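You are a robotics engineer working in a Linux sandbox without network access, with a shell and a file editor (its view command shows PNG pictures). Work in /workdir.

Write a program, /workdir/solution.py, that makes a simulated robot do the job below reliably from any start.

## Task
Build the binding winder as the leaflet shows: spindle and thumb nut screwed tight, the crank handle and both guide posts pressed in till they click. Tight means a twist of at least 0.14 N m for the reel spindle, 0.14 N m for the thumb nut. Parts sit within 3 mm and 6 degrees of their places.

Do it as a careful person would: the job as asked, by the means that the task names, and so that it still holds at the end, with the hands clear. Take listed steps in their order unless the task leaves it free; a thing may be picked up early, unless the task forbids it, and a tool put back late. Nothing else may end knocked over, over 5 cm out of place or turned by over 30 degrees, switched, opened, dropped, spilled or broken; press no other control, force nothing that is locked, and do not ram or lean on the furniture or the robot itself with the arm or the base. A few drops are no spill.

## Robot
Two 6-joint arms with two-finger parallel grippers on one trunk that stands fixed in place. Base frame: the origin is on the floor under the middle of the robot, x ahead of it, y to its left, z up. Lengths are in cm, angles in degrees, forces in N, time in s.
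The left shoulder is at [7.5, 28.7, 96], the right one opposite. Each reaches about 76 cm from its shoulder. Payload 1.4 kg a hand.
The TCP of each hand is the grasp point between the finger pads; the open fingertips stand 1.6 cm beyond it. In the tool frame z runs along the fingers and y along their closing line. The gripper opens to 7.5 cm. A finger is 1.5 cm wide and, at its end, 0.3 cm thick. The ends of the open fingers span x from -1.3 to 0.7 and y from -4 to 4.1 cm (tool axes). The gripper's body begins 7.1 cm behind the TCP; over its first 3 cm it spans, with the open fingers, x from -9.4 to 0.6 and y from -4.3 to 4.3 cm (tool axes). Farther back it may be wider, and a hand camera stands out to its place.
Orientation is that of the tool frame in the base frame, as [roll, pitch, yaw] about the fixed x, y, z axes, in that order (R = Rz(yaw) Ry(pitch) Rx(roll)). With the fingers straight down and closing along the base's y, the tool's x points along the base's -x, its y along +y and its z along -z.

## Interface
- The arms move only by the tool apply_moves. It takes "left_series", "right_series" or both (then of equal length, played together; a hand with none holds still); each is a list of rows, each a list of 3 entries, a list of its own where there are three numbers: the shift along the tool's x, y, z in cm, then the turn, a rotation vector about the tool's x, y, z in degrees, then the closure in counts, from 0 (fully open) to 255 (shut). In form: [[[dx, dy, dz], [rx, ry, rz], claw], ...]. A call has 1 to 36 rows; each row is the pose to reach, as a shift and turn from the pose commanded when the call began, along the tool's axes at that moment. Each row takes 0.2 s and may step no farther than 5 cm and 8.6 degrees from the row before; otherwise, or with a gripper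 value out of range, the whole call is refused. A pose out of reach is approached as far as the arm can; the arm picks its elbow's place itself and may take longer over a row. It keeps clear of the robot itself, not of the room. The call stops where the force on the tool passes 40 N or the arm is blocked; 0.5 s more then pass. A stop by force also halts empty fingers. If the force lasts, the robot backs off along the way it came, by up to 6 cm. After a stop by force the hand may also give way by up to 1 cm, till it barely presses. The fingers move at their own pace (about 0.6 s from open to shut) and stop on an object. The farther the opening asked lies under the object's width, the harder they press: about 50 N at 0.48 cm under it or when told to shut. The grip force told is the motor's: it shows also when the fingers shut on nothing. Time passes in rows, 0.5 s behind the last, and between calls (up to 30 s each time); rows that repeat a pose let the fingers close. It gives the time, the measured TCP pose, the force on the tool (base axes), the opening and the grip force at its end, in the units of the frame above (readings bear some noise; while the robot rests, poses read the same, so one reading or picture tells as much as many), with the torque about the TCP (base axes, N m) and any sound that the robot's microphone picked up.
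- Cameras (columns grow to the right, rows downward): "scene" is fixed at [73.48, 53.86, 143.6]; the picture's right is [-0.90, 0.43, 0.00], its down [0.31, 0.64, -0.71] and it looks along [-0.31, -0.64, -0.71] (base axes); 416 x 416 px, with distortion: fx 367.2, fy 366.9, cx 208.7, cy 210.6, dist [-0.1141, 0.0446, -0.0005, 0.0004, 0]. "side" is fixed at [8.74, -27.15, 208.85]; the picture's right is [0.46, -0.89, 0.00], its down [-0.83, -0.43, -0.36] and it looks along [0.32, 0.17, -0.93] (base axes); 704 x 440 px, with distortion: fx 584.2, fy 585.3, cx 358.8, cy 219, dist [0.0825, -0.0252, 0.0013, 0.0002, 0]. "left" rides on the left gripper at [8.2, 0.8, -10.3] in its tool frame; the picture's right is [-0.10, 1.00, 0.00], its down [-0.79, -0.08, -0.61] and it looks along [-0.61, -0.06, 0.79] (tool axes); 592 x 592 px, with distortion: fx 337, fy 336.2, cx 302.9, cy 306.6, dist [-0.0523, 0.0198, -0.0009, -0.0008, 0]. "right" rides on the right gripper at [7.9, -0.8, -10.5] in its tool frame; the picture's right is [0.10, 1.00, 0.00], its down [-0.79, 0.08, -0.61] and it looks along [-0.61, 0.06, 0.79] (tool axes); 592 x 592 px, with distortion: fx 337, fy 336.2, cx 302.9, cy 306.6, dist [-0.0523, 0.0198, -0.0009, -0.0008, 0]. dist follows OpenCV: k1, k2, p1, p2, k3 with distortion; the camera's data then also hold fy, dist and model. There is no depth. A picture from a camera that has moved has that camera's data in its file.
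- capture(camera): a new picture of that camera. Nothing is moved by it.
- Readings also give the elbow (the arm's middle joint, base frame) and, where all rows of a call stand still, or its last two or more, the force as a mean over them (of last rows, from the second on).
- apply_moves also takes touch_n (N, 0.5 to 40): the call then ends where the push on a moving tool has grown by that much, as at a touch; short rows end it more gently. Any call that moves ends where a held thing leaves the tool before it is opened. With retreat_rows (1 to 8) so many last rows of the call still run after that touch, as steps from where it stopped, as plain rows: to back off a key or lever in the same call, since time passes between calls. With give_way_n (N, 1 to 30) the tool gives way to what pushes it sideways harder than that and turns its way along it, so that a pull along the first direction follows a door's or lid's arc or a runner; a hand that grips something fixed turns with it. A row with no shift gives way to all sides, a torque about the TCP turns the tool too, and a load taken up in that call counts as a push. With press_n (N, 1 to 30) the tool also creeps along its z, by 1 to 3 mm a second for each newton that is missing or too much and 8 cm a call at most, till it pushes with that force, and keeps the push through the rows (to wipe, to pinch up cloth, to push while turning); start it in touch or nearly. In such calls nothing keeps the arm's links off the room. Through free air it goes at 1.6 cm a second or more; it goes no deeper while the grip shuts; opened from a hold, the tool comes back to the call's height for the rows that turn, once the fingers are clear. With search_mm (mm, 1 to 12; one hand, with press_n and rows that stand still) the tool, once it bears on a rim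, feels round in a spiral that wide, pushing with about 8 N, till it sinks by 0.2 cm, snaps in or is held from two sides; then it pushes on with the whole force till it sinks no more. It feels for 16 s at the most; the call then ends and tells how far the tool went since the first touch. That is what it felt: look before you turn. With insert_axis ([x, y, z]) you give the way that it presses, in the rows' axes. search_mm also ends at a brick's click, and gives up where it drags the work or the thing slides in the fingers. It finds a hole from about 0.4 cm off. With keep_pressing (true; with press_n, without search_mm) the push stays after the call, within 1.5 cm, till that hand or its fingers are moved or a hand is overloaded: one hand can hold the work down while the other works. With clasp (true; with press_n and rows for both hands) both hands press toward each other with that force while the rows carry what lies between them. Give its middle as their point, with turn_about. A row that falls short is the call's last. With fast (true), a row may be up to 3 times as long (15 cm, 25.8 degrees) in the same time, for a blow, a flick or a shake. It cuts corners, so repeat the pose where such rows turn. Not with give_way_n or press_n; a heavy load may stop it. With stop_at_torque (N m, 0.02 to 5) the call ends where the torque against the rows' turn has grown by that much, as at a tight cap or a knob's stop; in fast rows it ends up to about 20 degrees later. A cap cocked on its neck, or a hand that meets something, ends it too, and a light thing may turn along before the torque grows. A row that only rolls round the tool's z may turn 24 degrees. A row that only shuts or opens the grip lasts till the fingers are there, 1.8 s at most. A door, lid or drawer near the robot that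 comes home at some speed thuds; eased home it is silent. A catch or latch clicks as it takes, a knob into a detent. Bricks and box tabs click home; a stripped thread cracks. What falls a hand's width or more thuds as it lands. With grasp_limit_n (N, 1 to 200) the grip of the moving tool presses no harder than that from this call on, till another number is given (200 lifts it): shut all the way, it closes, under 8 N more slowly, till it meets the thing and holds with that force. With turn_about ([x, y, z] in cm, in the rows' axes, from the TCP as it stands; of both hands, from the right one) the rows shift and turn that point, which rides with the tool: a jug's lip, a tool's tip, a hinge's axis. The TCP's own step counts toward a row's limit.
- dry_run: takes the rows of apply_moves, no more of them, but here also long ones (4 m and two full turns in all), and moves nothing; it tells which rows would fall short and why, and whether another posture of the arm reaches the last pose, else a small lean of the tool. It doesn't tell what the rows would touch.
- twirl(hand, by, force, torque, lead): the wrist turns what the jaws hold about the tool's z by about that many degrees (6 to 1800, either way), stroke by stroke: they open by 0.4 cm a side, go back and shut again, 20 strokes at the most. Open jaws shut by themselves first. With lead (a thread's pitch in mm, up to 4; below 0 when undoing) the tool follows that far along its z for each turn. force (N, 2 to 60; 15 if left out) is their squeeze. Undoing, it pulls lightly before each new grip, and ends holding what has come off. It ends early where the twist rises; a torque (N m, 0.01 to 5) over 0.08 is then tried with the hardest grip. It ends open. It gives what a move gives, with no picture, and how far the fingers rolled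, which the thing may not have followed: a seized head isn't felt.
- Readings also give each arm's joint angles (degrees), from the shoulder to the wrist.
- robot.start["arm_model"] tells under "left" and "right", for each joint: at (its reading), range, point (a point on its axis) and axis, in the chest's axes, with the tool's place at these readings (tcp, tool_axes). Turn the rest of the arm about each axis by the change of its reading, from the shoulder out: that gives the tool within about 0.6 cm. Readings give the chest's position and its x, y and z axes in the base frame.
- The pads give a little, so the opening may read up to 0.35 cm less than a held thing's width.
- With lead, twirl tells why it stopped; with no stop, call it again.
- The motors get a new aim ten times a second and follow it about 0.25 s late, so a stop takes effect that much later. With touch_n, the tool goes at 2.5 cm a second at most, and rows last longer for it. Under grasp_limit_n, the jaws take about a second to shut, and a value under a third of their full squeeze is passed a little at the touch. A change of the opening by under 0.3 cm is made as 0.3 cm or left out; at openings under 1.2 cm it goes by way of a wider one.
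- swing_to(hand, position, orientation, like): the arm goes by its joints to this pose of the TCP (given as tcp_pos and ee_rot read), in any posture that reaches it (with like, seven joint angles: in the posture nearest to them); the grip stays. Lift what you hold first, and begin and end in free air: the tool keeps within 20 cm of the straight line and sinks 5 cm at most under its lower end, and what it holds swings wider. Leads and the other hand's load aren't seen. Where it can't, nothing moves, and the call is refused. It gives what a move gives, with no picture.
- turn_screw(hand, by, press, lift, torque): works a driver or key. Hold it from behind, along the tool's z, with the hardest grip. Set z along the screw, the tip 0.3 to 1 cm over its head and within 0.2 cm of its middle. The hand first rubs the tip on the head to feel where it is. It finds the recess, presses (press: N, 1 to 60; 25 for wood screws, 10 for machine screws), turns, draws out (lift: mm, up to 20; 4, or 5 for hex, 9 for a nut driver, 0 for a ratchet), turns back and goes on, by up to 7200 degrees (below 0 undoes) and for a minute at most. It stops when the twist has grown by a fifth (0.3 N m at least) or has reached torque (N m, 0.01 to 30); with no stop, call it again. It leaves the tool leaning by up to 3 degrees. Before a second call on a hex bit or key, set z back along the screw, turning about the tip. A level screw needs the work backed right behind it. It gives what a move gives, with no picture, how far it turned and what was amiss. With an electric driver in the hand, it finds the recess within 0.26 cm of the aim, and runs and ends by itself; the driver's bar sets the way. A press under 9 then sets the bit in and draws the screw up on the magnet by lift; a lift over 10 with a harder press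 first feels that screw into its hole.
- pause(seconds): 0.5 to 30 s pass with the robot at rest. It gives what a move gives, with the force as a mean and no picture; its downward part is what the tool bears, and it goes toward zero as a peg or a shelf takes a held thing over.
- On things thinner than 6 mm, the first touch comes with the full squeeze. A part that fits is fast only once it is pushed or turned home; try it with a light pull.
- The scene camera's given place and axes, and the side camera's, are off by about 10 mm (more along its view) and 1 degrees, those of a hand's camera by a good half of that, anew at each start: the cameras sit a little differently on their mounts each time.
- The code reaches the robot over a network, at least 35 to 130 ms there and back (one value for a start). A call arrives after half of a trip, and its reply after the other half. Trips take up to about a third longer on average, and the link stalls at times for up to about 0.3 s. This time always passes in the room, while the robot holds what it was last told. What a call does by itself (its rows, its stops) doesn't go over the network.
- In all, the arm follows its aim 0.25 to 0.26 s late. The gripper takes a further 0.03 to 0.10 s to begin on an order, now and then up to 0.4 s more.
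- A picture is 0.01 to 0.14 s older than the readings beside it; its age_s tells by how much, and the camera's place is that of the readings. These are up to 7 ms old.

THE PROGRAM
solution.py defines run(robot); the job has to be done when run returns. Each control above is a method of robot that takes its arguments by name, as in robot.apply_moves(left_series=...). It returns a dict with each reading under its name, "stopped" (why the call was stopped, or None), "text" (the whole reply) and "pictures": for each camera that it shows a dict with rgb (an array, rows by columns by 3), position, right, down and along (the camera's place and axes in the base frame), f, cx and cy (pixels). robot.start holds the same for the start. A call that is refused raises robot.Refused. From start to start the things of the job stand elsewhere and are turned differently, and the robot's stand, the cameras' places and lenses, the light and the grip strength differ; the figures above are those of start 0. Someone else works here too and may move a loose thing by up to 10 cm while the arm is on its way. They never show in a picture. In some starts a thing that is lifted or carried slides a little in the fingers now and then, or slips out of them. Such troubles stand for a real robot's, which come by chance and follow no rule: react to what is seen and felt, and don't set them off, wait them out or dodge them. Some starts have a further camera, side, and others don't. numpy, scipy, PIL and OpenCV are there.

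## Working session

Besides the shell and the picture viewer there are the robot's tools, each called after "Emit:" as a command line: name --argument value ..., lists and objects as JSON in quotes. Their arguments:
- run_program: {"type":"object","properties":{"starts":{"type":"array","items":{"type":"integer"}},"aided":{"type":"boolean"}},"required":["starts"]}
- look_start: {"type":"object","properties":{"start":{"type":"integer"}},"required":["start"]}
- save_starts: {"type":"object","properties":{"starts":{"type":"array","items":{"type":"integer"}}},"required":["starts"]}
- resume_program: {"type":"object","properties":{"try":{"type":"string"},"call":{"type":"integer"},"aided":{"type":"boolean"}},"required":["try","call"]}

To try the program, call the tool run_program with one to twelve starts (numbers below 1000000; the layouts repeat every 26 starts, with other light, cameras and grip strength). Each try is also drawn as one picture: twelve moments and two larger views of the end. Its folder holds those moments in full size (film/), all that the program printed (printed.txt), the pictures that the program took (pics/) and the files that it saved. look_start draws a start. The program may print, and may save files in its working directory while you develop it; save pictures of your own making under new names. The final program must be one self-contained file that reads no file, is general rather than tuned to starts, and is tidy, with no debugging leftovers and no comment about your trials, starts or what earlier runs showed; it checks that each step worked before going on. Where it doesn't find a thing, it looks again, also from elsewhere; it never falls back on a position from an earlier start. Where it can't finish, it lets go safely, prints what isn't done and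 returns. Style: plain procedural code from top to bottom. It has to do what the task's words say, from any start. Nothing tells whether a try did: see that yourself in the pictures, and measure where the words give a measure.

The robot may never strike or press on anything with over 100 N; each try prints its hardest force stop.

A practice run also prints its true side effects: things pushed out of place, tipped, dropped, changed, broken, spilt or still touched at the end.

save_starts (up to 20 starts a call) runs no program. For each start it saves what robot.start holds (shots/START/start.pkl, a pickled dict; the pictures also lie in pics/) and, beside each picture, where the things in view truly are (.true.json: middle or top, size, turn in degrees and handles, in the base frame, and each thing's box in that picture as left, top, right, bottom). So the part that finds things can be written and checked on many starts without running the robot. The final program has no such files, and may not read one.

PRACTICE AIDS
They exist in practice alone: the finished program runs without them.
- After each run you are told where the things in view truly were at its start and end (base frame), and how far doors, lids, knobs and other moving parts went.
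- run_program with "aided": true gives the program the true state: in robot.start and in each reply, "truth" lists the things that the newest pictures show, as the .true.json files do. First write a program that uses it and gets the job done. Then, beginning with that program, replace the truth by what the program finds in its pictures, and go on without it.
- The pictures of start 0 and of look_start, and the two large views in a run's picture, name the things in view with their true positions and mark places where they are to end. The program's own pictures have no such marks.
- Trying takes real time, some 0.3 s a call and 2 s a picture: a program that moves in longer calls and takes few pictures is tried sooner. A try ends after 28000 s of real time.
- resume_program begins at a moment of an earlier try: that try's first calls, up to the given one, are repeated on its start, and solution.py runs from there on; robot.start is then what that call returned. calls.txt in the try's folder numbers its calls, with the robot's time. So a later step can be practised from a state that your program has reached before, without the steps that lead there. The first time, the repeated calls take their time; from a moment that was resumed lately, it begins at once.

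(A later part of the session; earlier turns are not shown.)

```bash
cd /workdir; cat src/e_fit.py src/f_space.py
```

```text
# ---------------------------------------------------------------- fitting shapes to pictures

def form_of(name):
    return SHAPES[name.rstrip("12")]


def place_of(name):
    """A thing's pose in the world, also while a hand holds it."""
    for hand, arm in world.arm.items():
        if arm.held == name:
            return tool(hand) @ arm.grip
    return world.things[name]


def moved_to(name, T):
    """Records a thing's pose. What stands in the base or the block goes along with it."""
    box = form_of(name).box
    if box and name in world.things:
        back = inv(world.things[name])
        for other, place in world.things.items():
            x, y, z = (back @ place)[:3, 3]
            if abs(x) < box[0] / 2 and abs(y) < box[1] / 2 and z > .4:
                world.things[other] = T @ back @ place
    world.things[name] = T


def bodies_except(*names):
    return [(place_of(name), body) for name in world.things if name not in names for body in form_of(name).bodies]


def visible_edges(view, name, T):
    """Edge points of a thing at T that the view shows: in the thing's frame, as pixels, and the edges' normals."""
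    eye = view.T[:3, 3]
    form = form_of(name)
    spacing = max(norm(eye - T[:3, 3]) / view.K[0, 0] * 4, .5 if form.box else 0)
    local, ways = outline(form, carry(inv(T), eye), spacing)
    points = carry(T, local)
    pixels = project(view, points)
    along = project(view, points + .05 * ways @ T[:3, :3].T) - pixels
    k = np.nonzero(in_picture(view, pixels, 8) & (norm(along) > 1e-4))[0]
    k = k[~blocked(points[k], eye, [b for hand, (S, gap) in view.hands.items() for b in hand_bodies(S, gap, hand != view.hand)], .1)]
    k = k[~blocked(points[k], eye, bodies_except(name), -.06)]
    return local[k], pixels[k], unit(along[k])[:, ::-1] * [1, -1]


def contrast(view, pixels, normals):
    """How sharply the colour changes across an edge at these pixels, relative to the brightness."""
    a, b = pick_pixels(view.smooth, pixels + normals), pick_pixels(view.smooth, pixels - normals)
    return norm(a - b) / (norm(a + b) / 2 + 60)


def find_edges(view, pixels, normals, reach):
    """How far along each normal the nearest clear edge lies, and how clear it is (0 to 1)."""
    steps = np.arange(-reach - .5, reach + .51, .5)
    across = pixels[:, None] + steps[:, None] * normals[:, None]
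    along = 1.5 * normals[:, None, ::-1] * [1, -1]
    sharp = sum(contrast(view, across + k * along, normals[:, None]) for k in (-1, 0, 1)) / 3
    left, middle, right = sharp[:, :-2], sharp[:, 1:-1], sharp[:, 2:]
    score = ((middle >= left) & (middle > right)) * np.minimum(middle, .2 + .2 * middle) * np.exp(-(steps[1:-1] / reach) ** 2)
    n, k = np.arange(len(pixels)), score.argmax(1)
    fine = .25 * (left - right)[n, k] / np.minimum((left - 2 * middle + right)[n, k], -1e-9)
    return steps[k + 1] + fine.clip(-.25, .25), (score[n, k] > 0) * np.clip((middle[n, k] - .025) / .08, 0, 1)


def frame_in(view, hand):
    return np.eye(4) if hand is None else view.hands[hand][0]


def edge_scores(name, T, candidates, views, step, hand=None):
    """How well the edges agree at each of several poses near T, which lie about step apart."""
    score = np.zeros(len(candidates))
    for view in views:
        F = frame_in(view, hand)
        local, _, normals = visible_edges(view, name, F @ T)
        if len(local):
            k = slice(None, None, len(local) // 120 + 1)
            pixels = project(view, carry(F @ candidates, local[k]))
            width = max(1.5, .6 * step * view.K[0, 0] / norm((F @ T)[:3, 3] - view.T[:3, 3]))
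            score += np.minimum(contrast(view, pixels, width * normals[k]), .3).mean(1)
    return score


def fit_pose(name, T, views, spread, hand=None, reaches=(6, 4, 3, 2, 2), about=None):
    """Fits a thing's pose (in the tool frame, if hand is given) to the edges in the views.

    spread tells how far it may be from T, as a turn about the point `about` on its axis and a shift.
    Returns the pose and the share of its outline that was found. The holding hand's own camera is not
    trusted for the distance: a seventh unknown takes up the size at which it sees the thing."""
    pivot = pose((0, 0, form_of(name).top / 2 if about is None else about))
    start, d, share = T @ pivot, np.zeros(6), 0
    prior = np.diag(np.r_[spread, .6] ** -2.0)
    for reach in reaches:
        T, found = nudged(start, d) @ inv(pivot), []
        trials = nudged(start, d + np.eye(6) * 1e-3) @ inv(pivot)
        for view in views:
            F = frame_in(view, hand)
            local, pixels, normals = visible_edges(view, name, F @ T)
            if len(local) > 3:
                rows = (((project(view, carry(F @ trials, local)) - pixels) * normals).sum(-1) / 1e-3).T
                sight = unit(start[:3, 3] - (inv(F) @ view.T)[:3, 3]) * (view.hand == hand)
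                found.append((np.column_stack([rows, rows[:, 3:] @ sight]), *find_edges(view, pixels, normals, reach),
                              np.full(len(local), min(1, 60 / len(local)))))
        if not found:
            return T, 0
        A, miss, clear, count = (np.concatenate(column) for column in zip(*found))
        step = np.zeros(7)
        for scale in (reach / 2, reach / 3, reach / 3):
            weight = .5 * clear / (1 + ((miss - A @ step) / scale) ** 2) ** 2
            step = np.linalg.solve((A.T * weight) @ A + prior, A.T @ (weight * miss) - prior @ np.r_[d, 0])
        d = d + step[:6]
        share = np.average((clear > .3) & (np.abs(miss - A @ step) < 1.2), weights=count)
    return nudged(start, d) @ inv(pivot), share


# ---------------------------------------------------------------- free space and ways through it

MAP_STEP, MAP_CORNER, MAP_SIZE = .25, np.array([-10.0, -90.0]), np.array([480, 720])
MAP = MAP_CORNER + MAP_STEP * np.moveaxis(np.indices(MAP_SIZE), 0, -1)
MARGINS = np.array([0, .25, .5, 1, 1.5, 2.25], np.float32)
AZIMUTHS = np.arange(-180, 180, 10.0)
PARKED = np.array([42, -8, 100, 72, 0, 0.0])
JOINT_RANGE = np.array([[-95, -40, 28, -85, -70, -112], [95, 100, 160, 85, 70, 112]])


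def map_cells(points):
    cells = np.clip(np.rint((points[..., :2] - MAP_CORNER) / MAP_STEP).astype(int), 0, MAP_SIZE - 1)
    return cells[..., 0], cells[..., 1]


def table_heights(*without):
    """The heights of the table and of the things that rest on it."""
    heights = (MAT_Z - .3 * (np.abs(MAP - world.mat) > MAT_HALF).any(-1) - 3 * (MAP[..., 0] < world.mat[0] - 20.2)).astype(np.float32)
    for T, body in bodies_except(*without, *(arm.held for arm in world.arm.values())):
        points = carry(T, body.points)
        cells = cv2.convexHull(np.rint((points[:, :2] - MAP_CORNER) / MAP_STEP * 16).astype(np.int32)[:, ::-1].copy())
        heights = np.maximum(heights, cv2.fillConvexPoly(np.zeros_like(heights), cells, float(points[:, 2].max()), shift=4))
    return heights


def relief(*without):
    """The heights that the arms keep above, grown sideways by each of the margins."""
    x, ahead, aside = MAP[..., 0], MAP[..., 0] - world.mat[0], np.abs(MAP[..., 1] - world.mat[1])
    leaflet = (aside < 27) * np.clip((ahead - MAT_HALF[0] - 1) * 1.5, 0, 28)
    beside_mat = 35 * ((aside > MAT_HALF[1] + 14) & (ahead > -6))
    own_shelf = (x < 18) * 12 + (x < 11) * 20
    heights = np.maximum(table_heights(*without), MAT_Z + np.max([leaflet, beside_mat, own_shelf, 0 * x + world.unseen], axis=0))
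    discs = [cv2.getStructuringElement(cv2.MORPH_ELLIPSE, (2 * int(m / MAP_STEP) + 1,) * 2) for m in MARGINS]
    return np.stack([cv2.dilate(heights.astype(np.float32), disc) for disc in discs], -1)


def clearance(ground, points):
    return np.minimum(MARGINS, points[..., 2:].astype(np.float32) - ground[map_cells(points)]).max(-1)


def link_skin(hand, q):
    joints = chain(hand, q)[1][..., 2:5, :]
    middles = np.array([[1, 0, 0], [.75, .25, 0], [.5, .5, 0], [.25, .75, 0], [0, 1, 0], [0, .5, .5], [0, 0, 1]]) @ joints
    return (middles[..., None, :] + 4.5 * np.vstack([np.eye(3), -np.eye(3)])).reshape(joints.shape[:-2] + (-1, 3))


def arm_skin(hand, q, gap=None):
    """Points on the arm, the hand and what it holds."""
    arm = world.arm[hand]
    points = hand_skin(arm.gap if gap is None else gap)
    if arm.held:
        points = np.vstack([points, carry(arm.grip, form_of(arm.held).skin)])
    return np.concatenate([carry(true_tool(hand, q, 0, arm.error), points), link_skin(hand, q)], -2)


def apart(hand, points, claimed=()):
    """How near these points of an arm come to the other arm, as it stands and in the postures claimed for it."""
    other = arm_skin(OTHER[hand], np.array([world.arm[OTHER[hand]].q, *claimed]))
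    return np.minimum(cKDTree(other.reshape(-1, 3)).query(points, distance_upper_bound=8)[0].min(-1), 8)


def joint_line(*postures):
    return np.vstack([np.linspace(a, b, int(np.abs(b - a).max() / 2) + 2)[k > 0:] for k, (a, b) in enumerate(zip(postures, postures[1:]))])


def route(hand, goal, gap, detours=150):
    """A joint path to goal that keeps clear of everything, over it where needed; None if there is none."""
    start, ground = world.arm[hand].q, relief()
    ends = arm_skin(hand, np.array([start, goal]), gap)
    at_ends, least_apart = clearance(ground, ends).min(1, keepdims=True), min(3, apart(hand, ends[0]) - .3)

    def is_free(*postures):
        points = arm_skin(hand, joint_line(*postures), gap)
        wanted = np.minimum(1.4, (at_ends - .55 + .3 * norm(points[:, None] - ends)).min(1))
        return (clearance(ground, points) >= wanted).all() and apart(hand, points).min() > least_apart

    tucked = [np.r_[q[0], PARKED[1:4], q[4:]] for q in (start, goal)]
    ways = [(start, goal)]
    for lift in (5, 10, 16, 24, 34):
        a, b = (np.array([q[0], max(q[1] - lift, min(q[1], -25)), *q[2:]]) for q in (start, goal))
        ways += [(start, a, b, goal)] + [(start, a, *tucked, b, goal)] * (lift > 12)
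    for way in ways:
        if is_free(*way):
            return joint_line(*way)
    swerves = np.random.default_rng(0).normal([0, -10, 0, 0, 0, 0], [7, 10, 16, 16, 12, 14], (detours, 6))
    vias = [next((via for via in np.clip(end + swerves, *JOINT_RANGE) if is_free(end, via) and is_free(via, tuck)), None)
            for end, tuck in zip((start, goal), tucked)]
    if vias[0] is None or vias[1] is None or not is_free(*tucked):
        return None
    return joint_line(start, vias[0], *([] if is_free(*vias) else tucked), vias[1], goal)


def travel(hand, goal, opening=None, strict=True):
    """Takes the arm through free air to these joint readings, with the fingers as narrow as they may be on the way."""
    arm = world.arm[hand]
    gap = arm.gap if opening is None else min(arm.gap, opening)
    path = route(hand, goal, gap)
    if path is None and not is_parked(OTHER[hand]) and world.arm[OTHER[hand]].held is None:
        park(OTHER[hand])
        path = route(hand, goal, gap)
    if path is None:
        raise Trouble("no free way for the " + hand + " arm")
    rows = paced(hand, path, 2.6 if arm.held else 3.8)
    if opening is not None:
        opening = np.where(np.arange(len(rows)) < len(rows) - 4, min(arm.opening, opening), opening)
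    if not drive(hand, rows, opening) and (strict or world.halted):
        raise Trouble("the " + hand + " arm was stopped on its way")


def parking(hand):
    return PARKED * [SIDE[hand], 1, 1, 1, 1, 1]


def is_parked(hand):
    return np.abs(world.arm[hand].q - parking(hand)).max() < 4


def park(hand):
    if not is_parked(hand):
        travel(hand, parking(hand))


def strain(q, room):
    """How awkward a posture is."""
    return np.where(room > .3, 3 * np.exp(-room / 5) + (q[..., 4] / 60) ** 2 + (q[..., 5] / 110) ** 2, np.inf)


def viewpoints(hand, point, distance, azimuth, pitch, claimed=()):
    """Joint readings from which the hand's camera sees a point, the best first, with their costs."""
    D, A, P = (a.ravel() for a in np.meshgrid(distance * np.array([1, 1.2, 1.5, 1.9]), AZIMUTHS, np.arange(-30, 61, 10.0)))
    R = tool_axes(A, P)
    sight = R @ spin(1, -18)[:, 2]
    T = pose(point - D[:, None] * sight - R @ world.arm[hand].mount[:3, 3], R)
    q, room = joints_for(hand, T)
    aside = np.abs(wrap(A[:, None] - np.atleast_1d(azimuth))).min(1)
    cost = strain(q, room - 2) + (aside / 30) ** 2 + ((P - pitch) / 20) ** 2 + 4 * (D / distance - 1)
    order, ground, found = np.argsort(cost)[:np.isfinite(cost).sum()], relief(), []
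    for k in (order[first:first + 100] for first in range(0, len(order), 100)):
        points = arm_skin(hand, q[k], 7.5)
        distances = apart(hand, points, claimed)
        free = (clearance(ground, points).min(-1) > 1.6) & (distances > world.arms_apart)
        found += [(cost[i] + (8 - d) / 2, q[i], point - D[i] * sight[i]) for i, d in zip(k[free], distances[free])]
        if len(found) > 40:
            break
    return sorted(found, key=lambda f: f[0])


def look_at(hand, points, names, azimuth, pitch, distance, claimed=()):
    """Takes the hand's camera to where it sees these points of the named things well, and looks. Returns that view in a list, or none."""
    points, other = np.reshape(points, (-1, 3)), OTHER[hand]
    in_front = hand_bodies(tool(other), world.arm[other].gap) + bodies_except(*names)
    found = viewpoints(hand, points.mean(0), distance, azimuth, pitch, claimed)
    for _, q, _ in sorted(found, key=lambda f: f[0] + 25 * blocked(points, f[2], in_front, .1).mean())[:6]:
        if route(hand, q, world.arm[hand].gap, 40) is not None:
            travel(hand, q, 7.5, strict=False)
            return [look(hand)]
    return []


def way_off(T):
    """The direction nearest to straight up in which open fingers leave what is between them."""
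    return unit(UP - T[..., :3, 1] * T[..., 2:3, 1])


def above(hand, T, gap, least=2.5):
    """The nearest pose from which the hand can travel: straight over T or, for an empty hand, also back from it."""
    ground, steps = relief(), np.arange(0, 16, .5)
    up, back = way_off(T), -T[:3, 2]
    ways = np.array([up] if world.arm[hand].held else [up, unit(up + back), back, unit(back - up * (back @ up - .3))])
    poses = pose(steps[:, None] * ways[:, None]) @ T
    q, room = joints_for(hand, poses)
    ease = np.minimum(clearance(ground, arm_skin(hand, q, gap)).min(-1), 1.5)
    usable = np.logical_and.accumulate((room >= np.minimum(.2, room[:, :1])) & (ease >= np.minimum(ease[:, :1], .5) - .01), 1)
    worth = 10 * ease + 3 * np.minimum(steps, least) - .3 * steps - .5 * np.arange(len(ways))[:, None]
    return poses[np.unravel_index(np.where(usable, worth, -np.inf).argmax(), worth.shape)]


def rise(hand, least=2.5):
    glide(hand, above(hand, tool(hand), world.arm[hand].gap, least), 1.0)
```

```bash
cd /workdir; cat src/g_survey.py
```

```text
# ---------------------------------------------------------------- finding the things

def find_mat(views):
    """The middle of the blue mat, from pictures of any cameras."""
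    x, y = np.meshgrid(np.arange(15, 100, .5), np.arange(-70, 70, .5), indexing="ij")
    votes = np.zeros(x.shape, np.float32)
    for view in views:
        pixels = project(view, np.stack([x, y, 0 * x + MAT_Z], -1))
        colours = pick_pixels(view.smooth, pixels)
        pale = (colours.min(-1) > .75 * colours.max(-1)) & (colours.min(-1) > 90)
        votes += in_picture(view, pixels) * (is_blue(colours) - .5 * pale - .05)
    score = cv2.boxFilter(votes, -1, tuple(int(n) for n in 4 * MAT_HALF[::-1] + 1), normalize=False, borderType=cv2.BORDER_CONSTANT)
    if score.max() < 800:
        raise Trouble("the mat is not in view")
    best = np.unravel_index(score.argmax(), score.shape)
    return np.array([x[best], y[best]])


def survey(hand):
    """Looks over this hand's side of the mat from many postures."""
    views = []
    for ahead, aside, turn, pitch, distance in ((-9, 27, -25, 5, 30), (7, 29, 25, 25, 30), (9, 14, -35, 30, 28), (-11, 12, 40, -10, 27),
                                                (-2, 22, 0, 45, 34), (10, 2, 30, 35, 30), (-10, -2, -40, 10, 27), (3, -8, 0, 25, 32),
                                                (-13, 20, -70, 15, 27), (0, 8, 65, 15, 27)):
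        point = np.array([world.mat[0] + ahead, world.mat[1] + SIDE[hand] * aside, MAT_Z])
        found = viewpoints(hand, point, distance, heading(point - shoulder(hand)) + SIDE[hand] * turn, pitch)
        if found:
            travel(hand, found[0][1], 7.5)
            views.append(look(hand))
    return views


# For each thing: its colour, and which of its bodies have it.
LOOKS = {"base": ("wood", slice(2, 3)), "block": ("wood", slice(1)), "teal": ("teal", slice(2)), "cream": ("cream", slice(3)),
         "roll": ("pink", slice(1)), "spacer": ("red", slice(1)), "nut": ("brass", slice(2)), "spindle": ("black", slice(2)),
         "crank": ("black", slice(2, 4)), "post": ("steel", slice(3))}


def enough(name):
    """The share of its outline that must be found. Bare steel and black on black give few edges."""
    return {"spindle": .42, "crank": .55}.get(name, .5)


def core_of(name):
    """The vertices of the coloured part of a thing, and their middle."""
    points = np.unique(np.vstack([body.points for body in form_of(name).bodies[LOOKS[name.rstrip("12")][1]]]), axis=0)
    return points, (points.min(0) + points.max(0)) / 2


def colour_of(view, kind):
    """Where the picture shows that colour, once the mat has been given its usual blue."""
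    sample = view.smooth[::4, ::4].reshape(-1, 3)
    blue = is_blue(sample)
    r, g, b = np.moveaxis(view.smooth * ([60, 85, 130] / np.median(sample[blue], axis=0) if blue.sum() > 50 else 1) + 1, -1, 0)
    green, blue = g / r, b / r
    pixels = np.moveaxis(np.indices(r.shape)[::-1, ::8, ::8], 0, -1)
    on_mat = (np.abs(drop(view.T, rays(view, pixels)) - world.mat) < MAT_HALF - .5).all(1)
    on_mat = cv2.resize(on_mat.reshape(pixels.shape[:2]).astype(np.float32), r.shape[::-1])
    grey = (np.abs(green - 1.06) < .15) & (np.abs(blue - 1.15) < .3)
    return {"wood": (green > .7) & (green < .93) & (blue > .5) & (blue < green - .08), "teal": (green > 1.5) & (b < 1.25 * g),
            "cream": grey & (r > 175 - 65 * on_mat), "pink": (green > .42) & (green < .88) & (blue > green - .02), "red": (green < .48) & (blue < .55),
            "brass": (green > .62) & (green < 1.2) & (blue < np.where(r > 200, .66, .58) * green), "black": (blue < 1.55) & (blue > .75) & (green > .85) & (g < 72),
            "steel": grey & (r > 55) & (r < 140)}[kind]


def screen(view, name):
    """For each pixel: up to what height other things may hide this one there. It is huge on the hands and on things of like colour."""
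    fronts = [(999, T, body) for hand, (S, gap) in view.hands.items() for T, body in hand_bodies(S, gap, hand != view.hand)]
    for other in set(world.things) - {name}:
        T, alike = place_of(other), LOOKS[other.rstrip("12")][0] == LOOKS[name.rstrip("12")][0]
        fronts += [(999 if alike else carry(T, body.points)[:, 2].max(), T, body) for body in form_of(other).bodies]
    heights = np.zeros(view.rgb.shape[:2], np.float32)
    for height, T, body in sorted(fronts, key=lambda front: front[0]):
        points = carry(T, body.points)
        pixels = project(view, points[(points - view.T[:3, 3]) @ view.T[:3, 2] > 1])
        if len(pixels) > 2:
            cv2.fillConvexPoly(heights, cv2.convexHull(np.rint(pixels).astype(np.int32)), float(height))
    return cv2.dilate(heights, np.ones((5, 5), np.uint8))


def colour_masks(name, views):
    return [(view, np.dstack([colour_of(view, LOOKS[name.rstrip("12")][0]).astype(np.float32), screen(view, name)])) for view in views]


def votes_for(points, masks):
    """The share of the views in which each point shows the thing's colour, of those in which it would."""
    hits, seen = 0, .4
    for view, mask in masks:
        pixels = project(view, points)
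        colour, hidden = np.moveaxis(pick_pixels(mask, pixels), -1, 0)
        weight = in_picture(view, pixels) * (hidden < 150) / (1 + (norm(points - view.T[:3, 3]) / 45) ** 4)
        hits, seen = hits + weight * colour, seen + weight * np.where(hidden < points[..., 2], 1, np.maximum(colour, .15))
    return hits / seen


def best_patches(name, masks, ground):
    """Where on the table a patch of the thing's colour and size stands out best; for a box, also how it is turned."""
    box, size = form_of(name).box, np.ptp(core_of(name)[0], axis=0)
    grid = np.stack(np.meshgrid(np.arange(-19.8, 23, .33), np.arange(-47, 47, .33), indexing="ij"), -1) + world.mat
    reach = int(1.5 * size[0]) + 8
    cells = np.moveaxis(np.indices((2 * reach + 1,) * 2) - reach, 0, -1) * .33
    scores, yaws = [], []
    for lift in [box[2] - .2] if box else np.arange(.5, size.max() / 2 + 1.5, .8)[:5]:
        votes = votes_for(np.dstack([grid, ground[map_cells(grid)] + lift]), masks).astype(np.float32)
        for yaw in np.arange(-90, 90, 5.0) if box else [0]:
            outside = (np.abs(cells @ spin(2, yaw)[:2, :2]) - size[:2] / 2).max(-1) if box else norm(cells) - .4 * size[0]
            inner, rim = outside < 0, (outside > (.3 if box else .8)) & (outside < 2)
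            scores.append(cv2.filter2D(votes, -1, (inner / inner.sum() - .8 * rim / rim.sum()).astype(np.float32)))
            yaws.append(yaw)
    score, patches = np.max(scores, axis=0) * np.where((np.abs(grid - world.mat) > MAT_HALF).any(-1), .6, 1), []
    while len(patches) < 4 and score.max() > .12:
        k = np.unravel_index(score.argmax(), score.shape)
        patches.append(pose([*grid[k], MAT_Z], spin(2, yaws[np.argmax([s[k] for s in scores])])))
        score[norm(grid - grid[k]) < max(2.5, size.max() / 2)] = 0
    return patches


def border_distances(mask):
    """For each pixel of a colour mask: how far the border of its patches is, holes aside."""
    patches = binary_fill_holes(cv2.morphologyEx(mask[..., 0].astype(np.uint8), cv2.MORPH_OPEN, np.ones((3, 3), np.uint8))).astype(np.uint8)
    return np.dstack([sum(cv2.distanceTransform(side, cv2.DIST_L2, 3) for side in (patches, 1 - patches)), mask[..., 1]])


def silhouette_scores(points, borders, slack):
    """For sets of vertices: how near their outermost ones lie to the border of the colour (0 to 1)."""
    ways, score = circle(1, 0, count=14)[:, :2], 0
    for view, border in borders:
        pixels = project(view, points)
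        tips = np.take_along_axis(pixels, (pixels @ ways.T).argmax(1)[..., None], 1)
        distance, hidden = np.moveaxis(pick_pixels(border, tips), -1, 0)
        miss = distance * norm(points.mean((0, 1)) - view.T[:3, 3]) / view.K[0, 0] / slack
        score = score + np.where(in_picture(view, tips) & (hidden < points[..., 2].mean(1, keepdims=True) + 3), 1 / (1 + miss ** 2), .4).mean(1)
    return score / len(borders)


def shaft_scores(poses, borders):
    """How clearly a bar shows along the spindle's shaft at each of these poses (0 to 1)."""
    points, score = carry(poses, np.outer(np.arange(2.5, 10.6, .8), UP)), 0
    for view, border in borders:
        side = unit(np.cross(poses[:, None, :3, 2], points - view.T[:3, 3]))
        pixels = project(view, points + np.array([-1, -.3, .3, 1])[:, None, None, None] * side)
        a, b, c, d = pick_pixels(view.smooth, pixels)
        bar = np.minimum(norm(a - b), norm(d - c)) / (norm(a + d) / 2 + 60) * ~(is_blue(b) & is_blue(c))
        score = score + (bar.clip(0, .25) * 4 * in_picture(view, pixels).all(0) * (pick_pixels(border, pixels[1])[..., 1] < points[..., 2])).mean(1)
    return score / len(borders)


def resting_poses(name, spot, borders, ground, slants):
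    """Poses near a spot in which the thing rests on something and fits the patches of its colour, the best first.

    Each slant is improved on its own; after every round the worse half drops out."""
    (core, middle), random = core_of(name), np.random.default_rng(0)
    poses, size = pose(spot, slants), norm(core - middle).max()
    for spread in (1, 1, .7, .5, .35, .25, .15):
        steps = random.normal(0, [9, 9, 9, size / 4, size / 4, 0], (max(12, 600 // len(poses)), 6)) * spread
        steps[0], steps[:, :3] = 0, steps[:, :3] * (len(slants) > 2)
        trials = nudged(poses[:, None].repeat(len(steps), 1).reshape(-1, 4, 4), np.tile(steps, (len(poses), 1)))
        trials[:, 2, 3] += lifts(name, trials @ pose(-middle), ground)
        score = silhouette_scores(carry(trials, core - middle), borders, spread * (.3 + size / 8))
        score -= .08 * carry(trials, [form_of(name).weight - middle])[:, 0, 2]
        if name == "spindle":
            score += .6 * shaft_scores(trials @ pose(-middle), borders)
        score = score.reshape(len(poses), -1)
        order = np.argsort(-score.max(1))[:max(16, len(poses) // 2)]
        poses = trials.reshape(*score.shape, 4, 4)[order, score.argmax(1)[order]]
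    distinct = [T for k, T in enumerate(poses) if not k or (poses[:k, :3, 2] @ T[:3, 2]).max() < .98]
    return [T @ pose(-middle) for T in distinct[:3]]


def flipped(name, T):
    middle = core_of(name)[1]
    return T @ pose(middle, spin(0, 180)) @ pose(-middle)


def guesses(name, patch, masks, ground, upright):
    """Rough poses of a thing whose colour shows at a patch on the table: upright ones, or those at any slant."""
    if form_of(name).box:
        poses = [patch, patch @ pose(R=spin(2, 180))][:2 * upright]
        return sorted(poses, key=lambda T: -T[:3, 0] @ world.things[name][:3, 0])[:1] if name in world.things else poses
    near = nearest_views([view for view, _ in masks], patch[:3, 3], 6)
    borders = [(view, border_distances(mask)) for view, mask in masks if any(view is v for v in near)]
    slants = [spin(2, yaw) @ spin(1, slope) for slope in np.arange(14, 180, 14)
              for yaw in np.arange(0, 360, 14 / np.sin(np.radians(slope)))]
    if not borders:
        return []
    if upright:
        return resting_poses(name, patch[:3, 3], borders, ground, np.eye(3)[None])
    poses = resting_poses(name, patch[:3, 3], borders, ground, np.array(slants))
    poses = [sorted([T, flipped(name, T)], key=tilt) if name != "spindle" else [T] for T in poses]
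    return [T for both in poses for T in both[:1 if name in ("spacer", "roll") else 2]]


def nearest_views(views, point, count):
    shown = [v for v in views if in_picture(v, project(v, point), 15) and not blocked(point[None], v.T[:3, 3], hand_bodies(*v.hands[v.hand], False), .3)[0]]
    return sorted(shown, key=lambda v: norm(v.T[:3, 3] - point))[:count]


def middle_of(name, T):
    return carry(T, form_of(name).top / 2 * UP)


def resting_ground(name):
    return cv2.erode(table_heights(name), np.ones((3, 3), np.uint8))


def lifts(name, poses, ground):
    """By how much a thing at these poses must rise or sink to touch the ground."""
    points = carry(poses, form_of(name).rough)
    return (ground[map_cells(points)] - points[..., 2]).max(-1)


def at_rest(name, T):
    """The pose near T in which a thing's weight lies lowest, over the same spot."""
    middle, ground = carry(T, form_of(name).weight), resting_ground(name)
    for step in (3, .6):
        turns = step * (np.indices((15, 15, 1)).reshape(3, -1).T - [7, 7, 0])
        poses = pose(middle, rot(turns)) @ pose(-middle) @ T
        rise = lifts(name, poses, ground)
        T = poses[np.argmin(rise + .002 * norm(turns))]
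    return shifted(T, lifts(name, T, ground) * UP)


def settle_fit(name, T, views, loose=1.0):
    """Fits a thing that rests somewhere near T. Returns its pose and the share of its outline that was found."""
    views, about = nearest_views(views, middle_of(name, T), 8), core_of(name)[1][2]
    spread = np.array([.1, .1, 4 * loose, loose / 2, loose / 2, .03])
    if tilt(T) < 1:
        T, share = fit_pose(name, T, views, spread)
    else:
        free, free_share = fit_pose(name, T, views, [12, 12, 12, .5, .5, .2 if len(views) > 1 else .08], about=about)
        for _ in range(2):
            T = at_rest(name, T)
            T, share = fit_pose(name, T, views, spread if tilt(T) < 1 else [1, 1, 12, .5, .5, .06], about=about)
        if free_share - .12 > share:
            T, share = free, free_share - .12
    if name == "cream":
        turns = T @ pose(R=spin(2, np.arange(0, 360, 1.5)))
        T, share = fit_pose(name, turns[np.argmax(socket_scores(turns, views))], views, spread, reaches=(3, 2, 2))
    return T, share


def socket_scores(turns, views):
    """How well the edges of the cream flange's socket show at each of these poses."""
    score = np.zeros(len(turns))
    rims = [(circle(r, z, *SOCKET[:2], 24), r) for r, z, x, _ in SHAPES["cream"].rims if x]
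    local = np.vstack([ring for ring, _ in rims])
    ways = np.vstack([np.cross(UP, ring - SOCKET) / r for ring, r in rims])
    for view in views:
        pixels = project(view, carry(turns, local))
        normals = unit(project(view, carry(turns, local + .05 * ways)) - pixels)[..., ::-1] * [1, -1]
        shown = in_picture(view, pixels) & (pick_pixels(screen(view, "cream"), pixels) < turns[0, 2, 3] + 1.5)
        sharp = np.minimum(contrast(view, pixels, normals), .12)
        score += (shown * (sharp - sharp[shown].mean())).sum(1) / norm(view.T[:3, 3] - turns[0, :3, 3]) if shown.any() else 0
    return score


def find_in(name, views):
    """Finds a thing in the views. Tells whether it did."""
    if name.startswith("post") and "block" in world.things:
        taken = [world.things[other][:3, 3] for other in ("post1", "post2") if other != name and other in world.things]
        starts = [T for T in world.things["block"] @ pose(BLOCK_SEATS) if all(norm(T[:3, 3] - p) > 1 for p in taken)]
        T, share = max((settle_fit(name, T, views, .2) for T in starts), key=lambda fit: fit[1])
        if share > .5:
            world.things[name] = T
            return True
    best, most = None, enough(name) - .05
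    masks, ground = colour_masks(name, views), resting_ground(name)
    for patch in best_patches(name, masks, ground):
        for upright in (True, False):
            for T in guesses(name, patch, masks, ground, upright) if most < .72 else ():
                T, share = settle_fit(name, T, views)
                note("guess", name, T[:3, 3], tilt(T), share)
                if share > most:
                    best, most = T, share + .02
        if most > enough(name) + .1:
            break
    note("find_in", name, most - .02, view=views)
    if best is not None:
        moved_to(name, best)
    return best is not None


def look_all_over():
    views = []
    for hand in HANDS:
        if world.arm[hand].held is None:
            views += survey(hand)
            park(hand)
    return views


def free_hands(point):
    """The empty hands, the one nearer to the point first."""
    return sorted((hand for hand in HANDS if world.arm[hand].held is None), key=lambda hand: norm(shoulder(hand) - point))


def look_closely(name):
    """A near view of a thing; two from different sides if it does not stand upright."""
    T = world.things[name]
    points = carry(T, np.outer([.1, .5, .9], form_of(name).top * UP))
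    for hand in free_hands(points[1]):
        views = []
        for turn in (0,) if tilt(T) < 1 else (-35, 35):
            views += look_at(hand, points, [name], heading(points[1] - shoulder(hand)) + turn, 15, 26 if name == "base" else 19)
        if views:
            return views
    return []


def look_around(point):
    views = []
    for hand in free_hands(point):
        for turn in (-35, 35):
            views += look_at(hand, [*point[:2], MAT_Z + 1], [], heading(point - shoulder(hand)) + turn, 10, 30)
        park(hand)
    return views


def confirm(name, views):
    """Tells whether the views show a thing where it is believed to be, and refines its pose if so."""
    T = world.things[name]
    starts = [T, flipped(name, T)] if name == "crank" and tilt(T) > 30 else [T]
    found, share = max((settle_fit(name, start, views) for start in starts), key=lambda fit: fit[1])
    note("confirm", name, share, gap_between(found, T), view=views)
    if share > enough(name):
        moved_to(name, found)
    return share > enough(name)


def find(name):
    """Makes sure where a thing is. If it isn't where it was, the search goes round that place and then all over the mat."""
    misses = 0
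    for _ in range(6):
        views = look_closely(name) if name in world.things else []
        if views and confirm(name, views):
            return
        if not (views and find_in(name, views)):
            misses += 1
            if misses > 3:
                break
            world.unseen = 6
            views += look_around(world.things[name][:3, 3]) if misses == 1 and name in world.things else look_all_over()
            world.unseen = 0
            find_in(name, views)
    raise Trouble("the " + name + " is not to be found")
```

```bash
cd /workdir; cat src/h_plan.py src/i_act.py
```

```text
# ---------------------------------------------------------------- places and holds

# The leaflet's steps. For each part: what it goes on and where it sits on that; then, as heights over that seat,
# where it first meets what it goes on, the rims that it has to pass, and where it comes to rest under its own weight.
STEPS = {"spindle": SimpleNamespace(on="base", at=STUD, meets=1.4, rims=[1.35], rests=.75),
         "spacer": SimpleNamespace(on="spindle", at=1.95 * UP, meets=10.1, rims=[10.05, 8.85], rests=0),
         "teal": SimpleNamespace(on="spindle", at=2.85 * UP, meets=9.2, rims=[9.15, 7.95], rests=0),
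         "roll": SimpleNamespace(on="spindle", at=3.2 * UP, meets=8.85, rims=[1.25], rests=0),
         "cream": SimpleNamespace(on="spindle", at=8.2 * UP, meets=3.9, rims=[3.8, 2.6, .88], rests=0),
         "nut": SimpleNamespace(on="spindle", at=10.75 * UP, meets=1.25, rims=[1.25], rests=.8),
         "crank": SimpleNamespace(on="cream", at=SOCKET - .75 * UP, meets=.75, rims=[.72], rests=.2),
         "post1": SimpleNamespace(on="base", at=POST_HOLES[0] - 1.2 * UP, meets=1.2, rims=[1.2], rests=.2),
         "post2": SimpleNamespace(on="base", at=POST_HOLES[1] - 1.2 * UP, meets=1.2, rims=[1.2], rests=.2)}
THREADED, PRESSED, FLAT = ("spindle", "nut"), ("crank", "post1", "post2"), ("spacer", "teal", "cream", "nut")
HOVER = 2.2

# Where a part may be gripped: its width there, the height on its axis, and what speaks against it.
# For flat parts, the height is that of the face which the fingertips must stay above.
GRIPS = {"spindle": [(1.2, 4, 0), (1.2, 6.5, .2), (1.2, 9.3, .6), (3.6, 1.15, 1)], "roll": [(5.6, 3.6, 0), (5.6, 4.8, .5)],
         "crank": [(1.8, 2.4, 0)], "post": [(1.4, 9.3, 0), (1.4, 6.5, .3)],
         "spacer": [(4, 0, 0)], "teal": [(3.1, .33, 0)], "cream": [(2.8, 1.16, 0)], "nut": [(2.95, .15, 0)]}
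PAD = np.array([0, 0, 1.0])
# For things that can lie: the slope of the axis from upright, and the place on it that stays at a known height.
LYING = {"spindle": (98, .9, 1.88), "crank": (84.5, 2.3, .85), "post": (90, 6, .7), "roll": (90, 2.9, 2.8), "nut": (90, 1, 1.45)}


def lying(name, yaw):
    """A thing lying on a level top, its axis toward yaw, its stoutest place over the origin."""
    slope, along, height = LYING[name.rstrip("12")]
    return pose(height * UP, spin(2, yaw) @ spin(1, slope)) @ pose(-along * UP)


def seat_of(name):
    return world.things[STEPS[name].on] @ pose(STEPS[name].at)


def goals_for(name):
    """Where a part may be let go: (pose, the rise needed over it, cost). A ring may slide down the last of the spindle alone."""
    step = STEPS[name]
    drops = [step.rests] if step.rests else [d for d in (0, 1, 2, 3, 4.5) if d < step.meets - 2]
    return [(shifted(seat_of(name), d * UP), step.meets + HOVER - d, .6 * (d - drops[0])) for d in drops]


def holds_on(name, elbow_room=.8):
    """The ways to grip a part, each with its tool poses all round the part's axis, in the part's frame."""
    found, form = [], form_of(name)
    for width, height, cost in GRIPS[name.rstrip("12")]:
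        for pitch in np.arange(-10 if name == "cream" else -35, 63, 2.5) if name in FLAT else np.arange(-150, 151, 5.0):
            lean = np.radians(pitch)
            level = height + (name in FLAT) * (.2 + .55 * (np.cos(lean) + abs(np.sin(lean))))
            hold = SimpleNamespace(width=width, opening=min(7.5, width + 2 * elbow_room), pitch=pitch, height=level, across=True,
                                   cost=cost + (pitch / 90) ** 2, poses=pose(level * UP, tool_axes(AZIMUTHS, pitch)) @ pose(-PAD))
            points = carry(inv(hold.poses[0]), form.skin)
            depth = [(carry(inv(T), points) @ body.planes[:, :3].T + body.planes[:, 3]).max(1).min()
                     for T, body in hand_bodies(np.eye(4), hold.opening)]
            if min(depth[:4]) > .08 and min(depth[4:]) > .5:
                found.append(hold)
    for turn in (90, -90) if name in ("crank", "roll") else ():
        found.append(SimpleNamespace(width=form.top, opening=min(7.5, form.top + 2 * elbow_room), pitch=turn, height=form.top / 2, across=False,
                                     cost=4, poses=pose(form.top / 2 * UP, spin(2, AZIMUTHS) @ spin(0, turn)) @ pose(-PAD)))
    return found


def pose_costs(hand, poses, gap, ground, rise, spare=0.0):
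    """How awkward it is to have the tool at these poses and to rise from them; infinite where it can't be done."""
    q, room = joints_for(hand, poses)
    room = np.minimum(room, joints_for(hand, pose(rise * way_off(poses)) @ poses)[1])
    cost = strain(q, room - spare) + (poses[..., 2, 1] / .25) ** 2
    k = np.nonzero(cost < 12)
    if len(k[0]):
        points = hand_skin(gap)
        comfort = np.clip(.25 + .15 * (norm(points[:, [0, 2]] - [0, 1.5]) - .6), .25, 1.5)
        ease = np.minimum((clearance(ground, carry(poses[k], points)) / comfort).min(-1), clearance(ground, link_skin(hand, q[k])).min(-1))
        cost[k] += np.where(ease > .28, 6 * (1 - np.minimum(ease, 1)) ** 2, np.inf)
    return np.where(cost < 12, cost, np.inf)


def hold_costs(holds, stops, ground):
    """For each hand, hold, stop and azimuth: the cost of holding a part there. A stop is (pose, rise, cost)."""
    table = np.zeros((2, len(holds), len(stops), len(AZIMUTHS)))
    for gap in {hold.opening for hold in holds}:
        k = [i for i, hold in enumerate(holds) if hold.opening == gap]
        poses, own = np.array([holds[i].poses for i in k]), np.array([holds[i].cost for i in k])
        for h, hand in enumerate(HANDS):
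            for s, (T, rise, cost) in enumerate(stops):
                table[h, k, s] = pose_costs(hand, T @ poses, gap, ground, rise, .7) + cost + own[:, None] / 2
    return table


def free_spots(name, ground):
    """Stops at which a part can be put down on the mat for a new grip."""
    spots, kind = [], name.rstrip("12")
    ahead, aside = (a.ravel() for a in np.meshgrid(np.arange(-14, 15, 2.0), np.arange(-34, 35, 2.0)))
    points = np.column_stack([ahead + world.mat[0], aside + world.mat[1], 0 * ahead + MAT_Z])
    starts = [] if name in PRESSED else [pose()]
    if kind in LYING and tilt(place_of(name)) > 30 or name in PRESSED:
        starts += [lying(name, yaw) for yaw in range(0, 360, 30)]
    for start in starts:
        footprint = carry(start, form_of(name).skin)[:, :2] + points[:, None, :2]
        on_mat = (np.abs(footprint - world.mat) < MAT_HALF - 2).all((1, 2))
        free = points[on_mat & (ground[map_cells(footprint)][..., -1] < MAT_Z + .01).all(1)]
        for wish in ((40, 0), (50, 0), (42, 22), (42, -20), (52, 24), (50, -24)) if len(free) else ():
            T = shifted(start, free[np.argmin(norm(free[:, :2] - wish))])
            spots += [T] * all(np.abs(T - other).max() > .1 for other in spots)
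    return [(T, 3, 0) for T in spots]


def best_move(name, holds, ground, goals, later=None):
    """The first pick and place on the best way to one of the goals, by way of the mat where one grip won't do.

    With later, the ground as it will be in the part's turn, the first move has to end on the mat."""
    start = hold_costs(holds, [(world.things[name], 3, 0)], ground)[:, :, 0]
    end = hold_costs(holds, goals, ground if later is None else later).min((2, 3))
    stops, total = goals, start.min(2) + end + (0 if later is None else np.inf)
    if total.min() > 9 and np.isfinite(start.min()):
        both = ground if later is None else np.maximum(ground, later)
        spots = free_spots(name, both)
        each = hold_costs(holds, spots, both).min(3)
        flat = each.reshape(end.size, len(spots))
        onward = (flat + end.reshape(-1, 1)).min(0) + 6
        onward = np.minimum(onward, ((flat[:, :, None] + flat[:, None]).min(0) + onward + 6).min(1, initial=np.inf))
        by_mat = start.min(2) + (each + onward).min(2, initial=np.inf)
        if by_mat.min() < total.min():
            stops, total = [(T, rise, cost) for (T, rise, _), cost in zip(spots, onward) if np.isfinite(cost)], by_mat
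    h, i = np.unravel_index(total.argmin(), total.shape)
    return SimpleNamespace(hand=HANDS[h], hold=holds[i], pick=holds[i].poses[start[h, i].argmin()], stops=stops, final=stops is goals, cost=total.min())


def plan_move(name, goals, later=None):
    """The best move, with the fingers opened only a little where there is no room for more."""
    ground = relief(name)
    plan = best_move(name, holds_on(name), ground, goals, later)
    if plan.cost > 14:
        tight = best_move(name, holds_on(name, .4), ground, goals, later)
        plan = tight if tight.cost + 3 < plan.cost else plan
    return plan


def plan_ahead(name):
    """A move to make now, if the steps before a part's own would shut it in; otherwise None."""
    present = world.things
    world.things = dict(present)
    for earlier in list(STEPS)[:list(STEPS).index(name)]:
        world.things[earlier] = seat_of(earlier)
    goals, later = goals_for(name), relief(name)
    waiting = plan_move(name, goals).cost
    world.things = present
    plan = plan_move(name, goals, later) if waiting > 12 else None
    return plan if plan and plan.cost + 2 < waiting else None


def plan_place(hand, stops):
    """The best of the stops for the part as it really lies in the hand, and the tool's pose there; None if none will do."""
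    arm = world.arm[hand]
    if not stops:
        return None
    poses = np.array([T @ pose(R=spin(2, AZIMUTHS)) @ inv(arm.grip) for T, _, _ in stops])
    ground = relief()
    costs = np.array([pose_costs(hand, each, arm.hold.opening, ground, rise) + cost for each, (_, rise, cost) in zip(poses, stops)])
    if not np.isfinite(costs).any():
        return None
    s, a = np.unravel_index(costs.argmin(), costs.shape)
    return stops[s][0], poses[s, a]


def plan_strokes(name, angle, widest):
    """The hand, the hold and the first tool pose of an easy clockwise stroke, as long as can be up to angle."""
    T, holds = world.things[name], holds_on(name)
    table = hold_costs(holds, [(T, 1, 0)], relief(name))[:, :, 0, ::-1]
    table += np.array([5 * widest * (hold.width < 2) for hold in holds])[:, None]
    best = (-np.inf, None)
    for h, i, a in zip(*np.nonzero(np.isfinite(table))):
        costs = np.roll(table[h, i], -a)[:min(20, int(angle / 10) + 2)]
        steps = np.arange(len(costs))
        worth = (10 * steps / (1 + steps / 25) - 8 * np.maximum.accumulate(costs))[1:]
        if worth.max() > best[0]:
            best = (worth.max(), SimpleNamespace(hand=HANDS[h], hold=holds[i], tool=T @ holds[i].poses[-1 - a], by=10.0 * (1 + worth.argmax())))
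    if best[1] is None:
        raise Trouble("no hand can turn the " + name)
    return best[1]


# ---------------------------------------------------------------- picking and putting down

def holder(name):
    return next((hand for hand in HANDS if world.arm[hand].held == name), None)


def approach(name, hand, grasp, hold):
    """Brings the open fingers near a grasp, which is given in the part's frame, and checks there that the part is still in place."""
    world.arm[hand].hold = hold
    park(OTHER[hand])
    travel(hand, joints_for(hand, above(hand, world.things[name] @ grasp, hold.opening))[0], hold.opening)
    view = look(hand)
    T, share = fit_pose(name, world.things[name], [view], [.3, .3, .5, .08, .08, .03])
    note("approach", name, share, view.located, gap_between(T, world.things[name]), view=view)
    if share < .25:
        raise Trouble("the " + name + " is no longer where it was")
    return T


def shut_on(name, hand, hold, force):
    set_fingers(hand, 0, force, 4)
    gap = world.arm[hand].gap
    if not -.4 < gap - hold.width < .25:
        note("badgap", name, gap)
        raise Trouble("the fingers did not get the " + name)


def seated_grip(grip, hold):
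    """A part's pose in the tool frame, once the closing fingers have centred it."""
    point, axis = carry(grip, hold.height * UP), grip[:3, 2]
    level = unit(axis * [1, 0, 1]) if hold.across else axis
    return shifted(turned(grip, point, np.degrees(np.cross(axis, level))), (0, -point[1], 0))


def sight_held(hand, views):
    """Measures how the part lies in the hand; it may have slid between the fingers."""
    arm = world.arm[hand]
    name, spread, pivot = arm.held, [1, 3, 1, .3, .15, .3], carry(arm.grip, arm.hold.height * UP)
    grip, share = fit_pose(name, arm.grip, views, spread, hand, about=arm.hold.height)
    first = share
    x, z, turn = (a.ravel() for a in np.meshgrid(np.arange(-1.2, 1.3, .15), np.arange(-1.2, 1.3, .15), np.arange(-24, 25, 3.0)))
    slid = pose(pivot + np.column_stack([x, 0 * x, z]), spin(1, turn)) @ pose(-pivot) @ arm.grip
    scores = edge_scores(name, arm.grip, slid, views, .15, hand)
    for _ in range(3):
        k = scores.argmax()
        other, other_share = fit_pose(name, slid[k], views, spread, hand, about=arm.hold.height)
        other_share -= .04 + .1 * np.hypot(x[k], z[k]) + .003 * abs(turn[k])
        if other_share > share:
            grip, share = other, other_share
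        scores[(np.hypot(x - x[k], z - z[k]) < .35) & (np.abs(turn - turn[k]) < 7)] = 0
    note("sight", name, first, share, gap_between(grip, arm.grip), arm.gap, view=views)
    arm.grip = grip


def pick(name, plan):
    hand, arm = plan.hand, world.arm[plan.hand]
    note("plan", name, hand, plan.hold.pitch, plan.hold.height, plan.hold.opening, plan.final, plan.cost)
    T = approach(name, hand, plan.pick, plan.hold)
    grasp = T @ plan.pick
    glide(hand, shifted(grasp, .25 * way_off(grasp)), .5)
    tries = home_in(hand, grasp, carry(grasp, PAD), .15, height_tolerance=.1)
    note("at", name, tries, gap_between(tool(hand), grasp))
    shut_on(name, hand, plan.hold, 200 if name in PRESSED else 45)
    arm.held, arm.grip = name, seated_grip(inv(tool(hand)) @ T, plan.hold)
    arm.lag[-1], arm.lag_spread[-1], arm.lag_spread[:, -1] = LAG_MEAN[-1], 0, np.diag(LAG_SPREAD ** 2)[-1]
    rise(hand)
    sight_held(hand, [look(hand)])


def tool_for(hand, goal, near):
    """The tool pose that has the held part at goal, turned about the part's axis to be like the pose near."""
    T = goal @ inv(world.arm[hand].grip)
    M = goal[:3, :3].T @ near[:3, :3] @ T[:3, :3].T @ goal[:3, :3]
    return turned(T, goal[:3, 3], goal[:3, 2] * np.degrees(np.arctan2(M[1, 0] - M[0, 1], M[0, 0] + M[1, 1])))


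def let_go(hand):
    arm = world.arm[hand]
    if arm.held:
        world.things[arm.held], arm.held = place_of(arm.held), None
    set_fingers(hand, arm.hold.opening, 200)
    rise(hand)


def put_down(hand, stops):
    """Sets the held part down at the best of the stops."""
    arm = world.arm[hand]
    name, anywhere = arm.held, free_spots(arm.held, relief())
    for spots, short in ((stops, .3), (anywhere, .3), (anywhere, 1.0)):
        choice = plan_place(hand, [(shifted(T, short * UP), *more) for T, *more in spots])
        if choice:
            break
    else:
        raise Trouble("no place to put the " + name + " down")
    goal, near = shifted(choice[0], -short * UP), choice[1]
    travel(hand, joints_for(hand, above(hand, near, arm.gap))[0])
    sight_held(hand, [look(hand)])
    glide(hand, shifted(tool_for(hand, goal, near), (short - .35) * UP), .4)
    miss = middle_of(name, place_of(name)) - middle_of(name, goal)
    note("down", name, short, gap_between(tool(hand), tool_for(hand, goal, near)))
    let_go(hand)
    world.things[name] = shifted(goal, miss * [1, 1, 0])


def empty_hands(keep=None):
    for hand, arm in world.arm.items():
        if arm.held not in (None, keep):
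            put_down(hand, [])


def fetch(name):
    """Gets a part into a hand with a grip that suits its place. Returns the hand, where to let go, and the tool's pose there."""
    for _ in range(5):
        stops = []
        if not holder(name):
            plan = plan_move(name, goals_for(name))
            if not np.isfinite(plan.cost):
                raise Trouble("no grip reaches both the " + name + " and its place")
            pick(name, plan)
            stops = [] if plan.final else plan.stops
        hand = holder(name)
        choice = None if stops else plan_place(hand, goals_for(name))
        if choice:
            return hand, *choice
        put_down(hand, stops)
        find(name)
    raise Trouble("no good grip on the " + name)


def bring_out(name):
    """Moves a part to an open place on the mat if the steps before its own would shut it in."""
    empty_hands()
    if name in world.things and plan_ahead(name):
        find(name)
        plan = plan_ahead(name)
        if plan:
            pick(name, plan)
            put_down(plan.hand, plan.stops)
            find(name)
```

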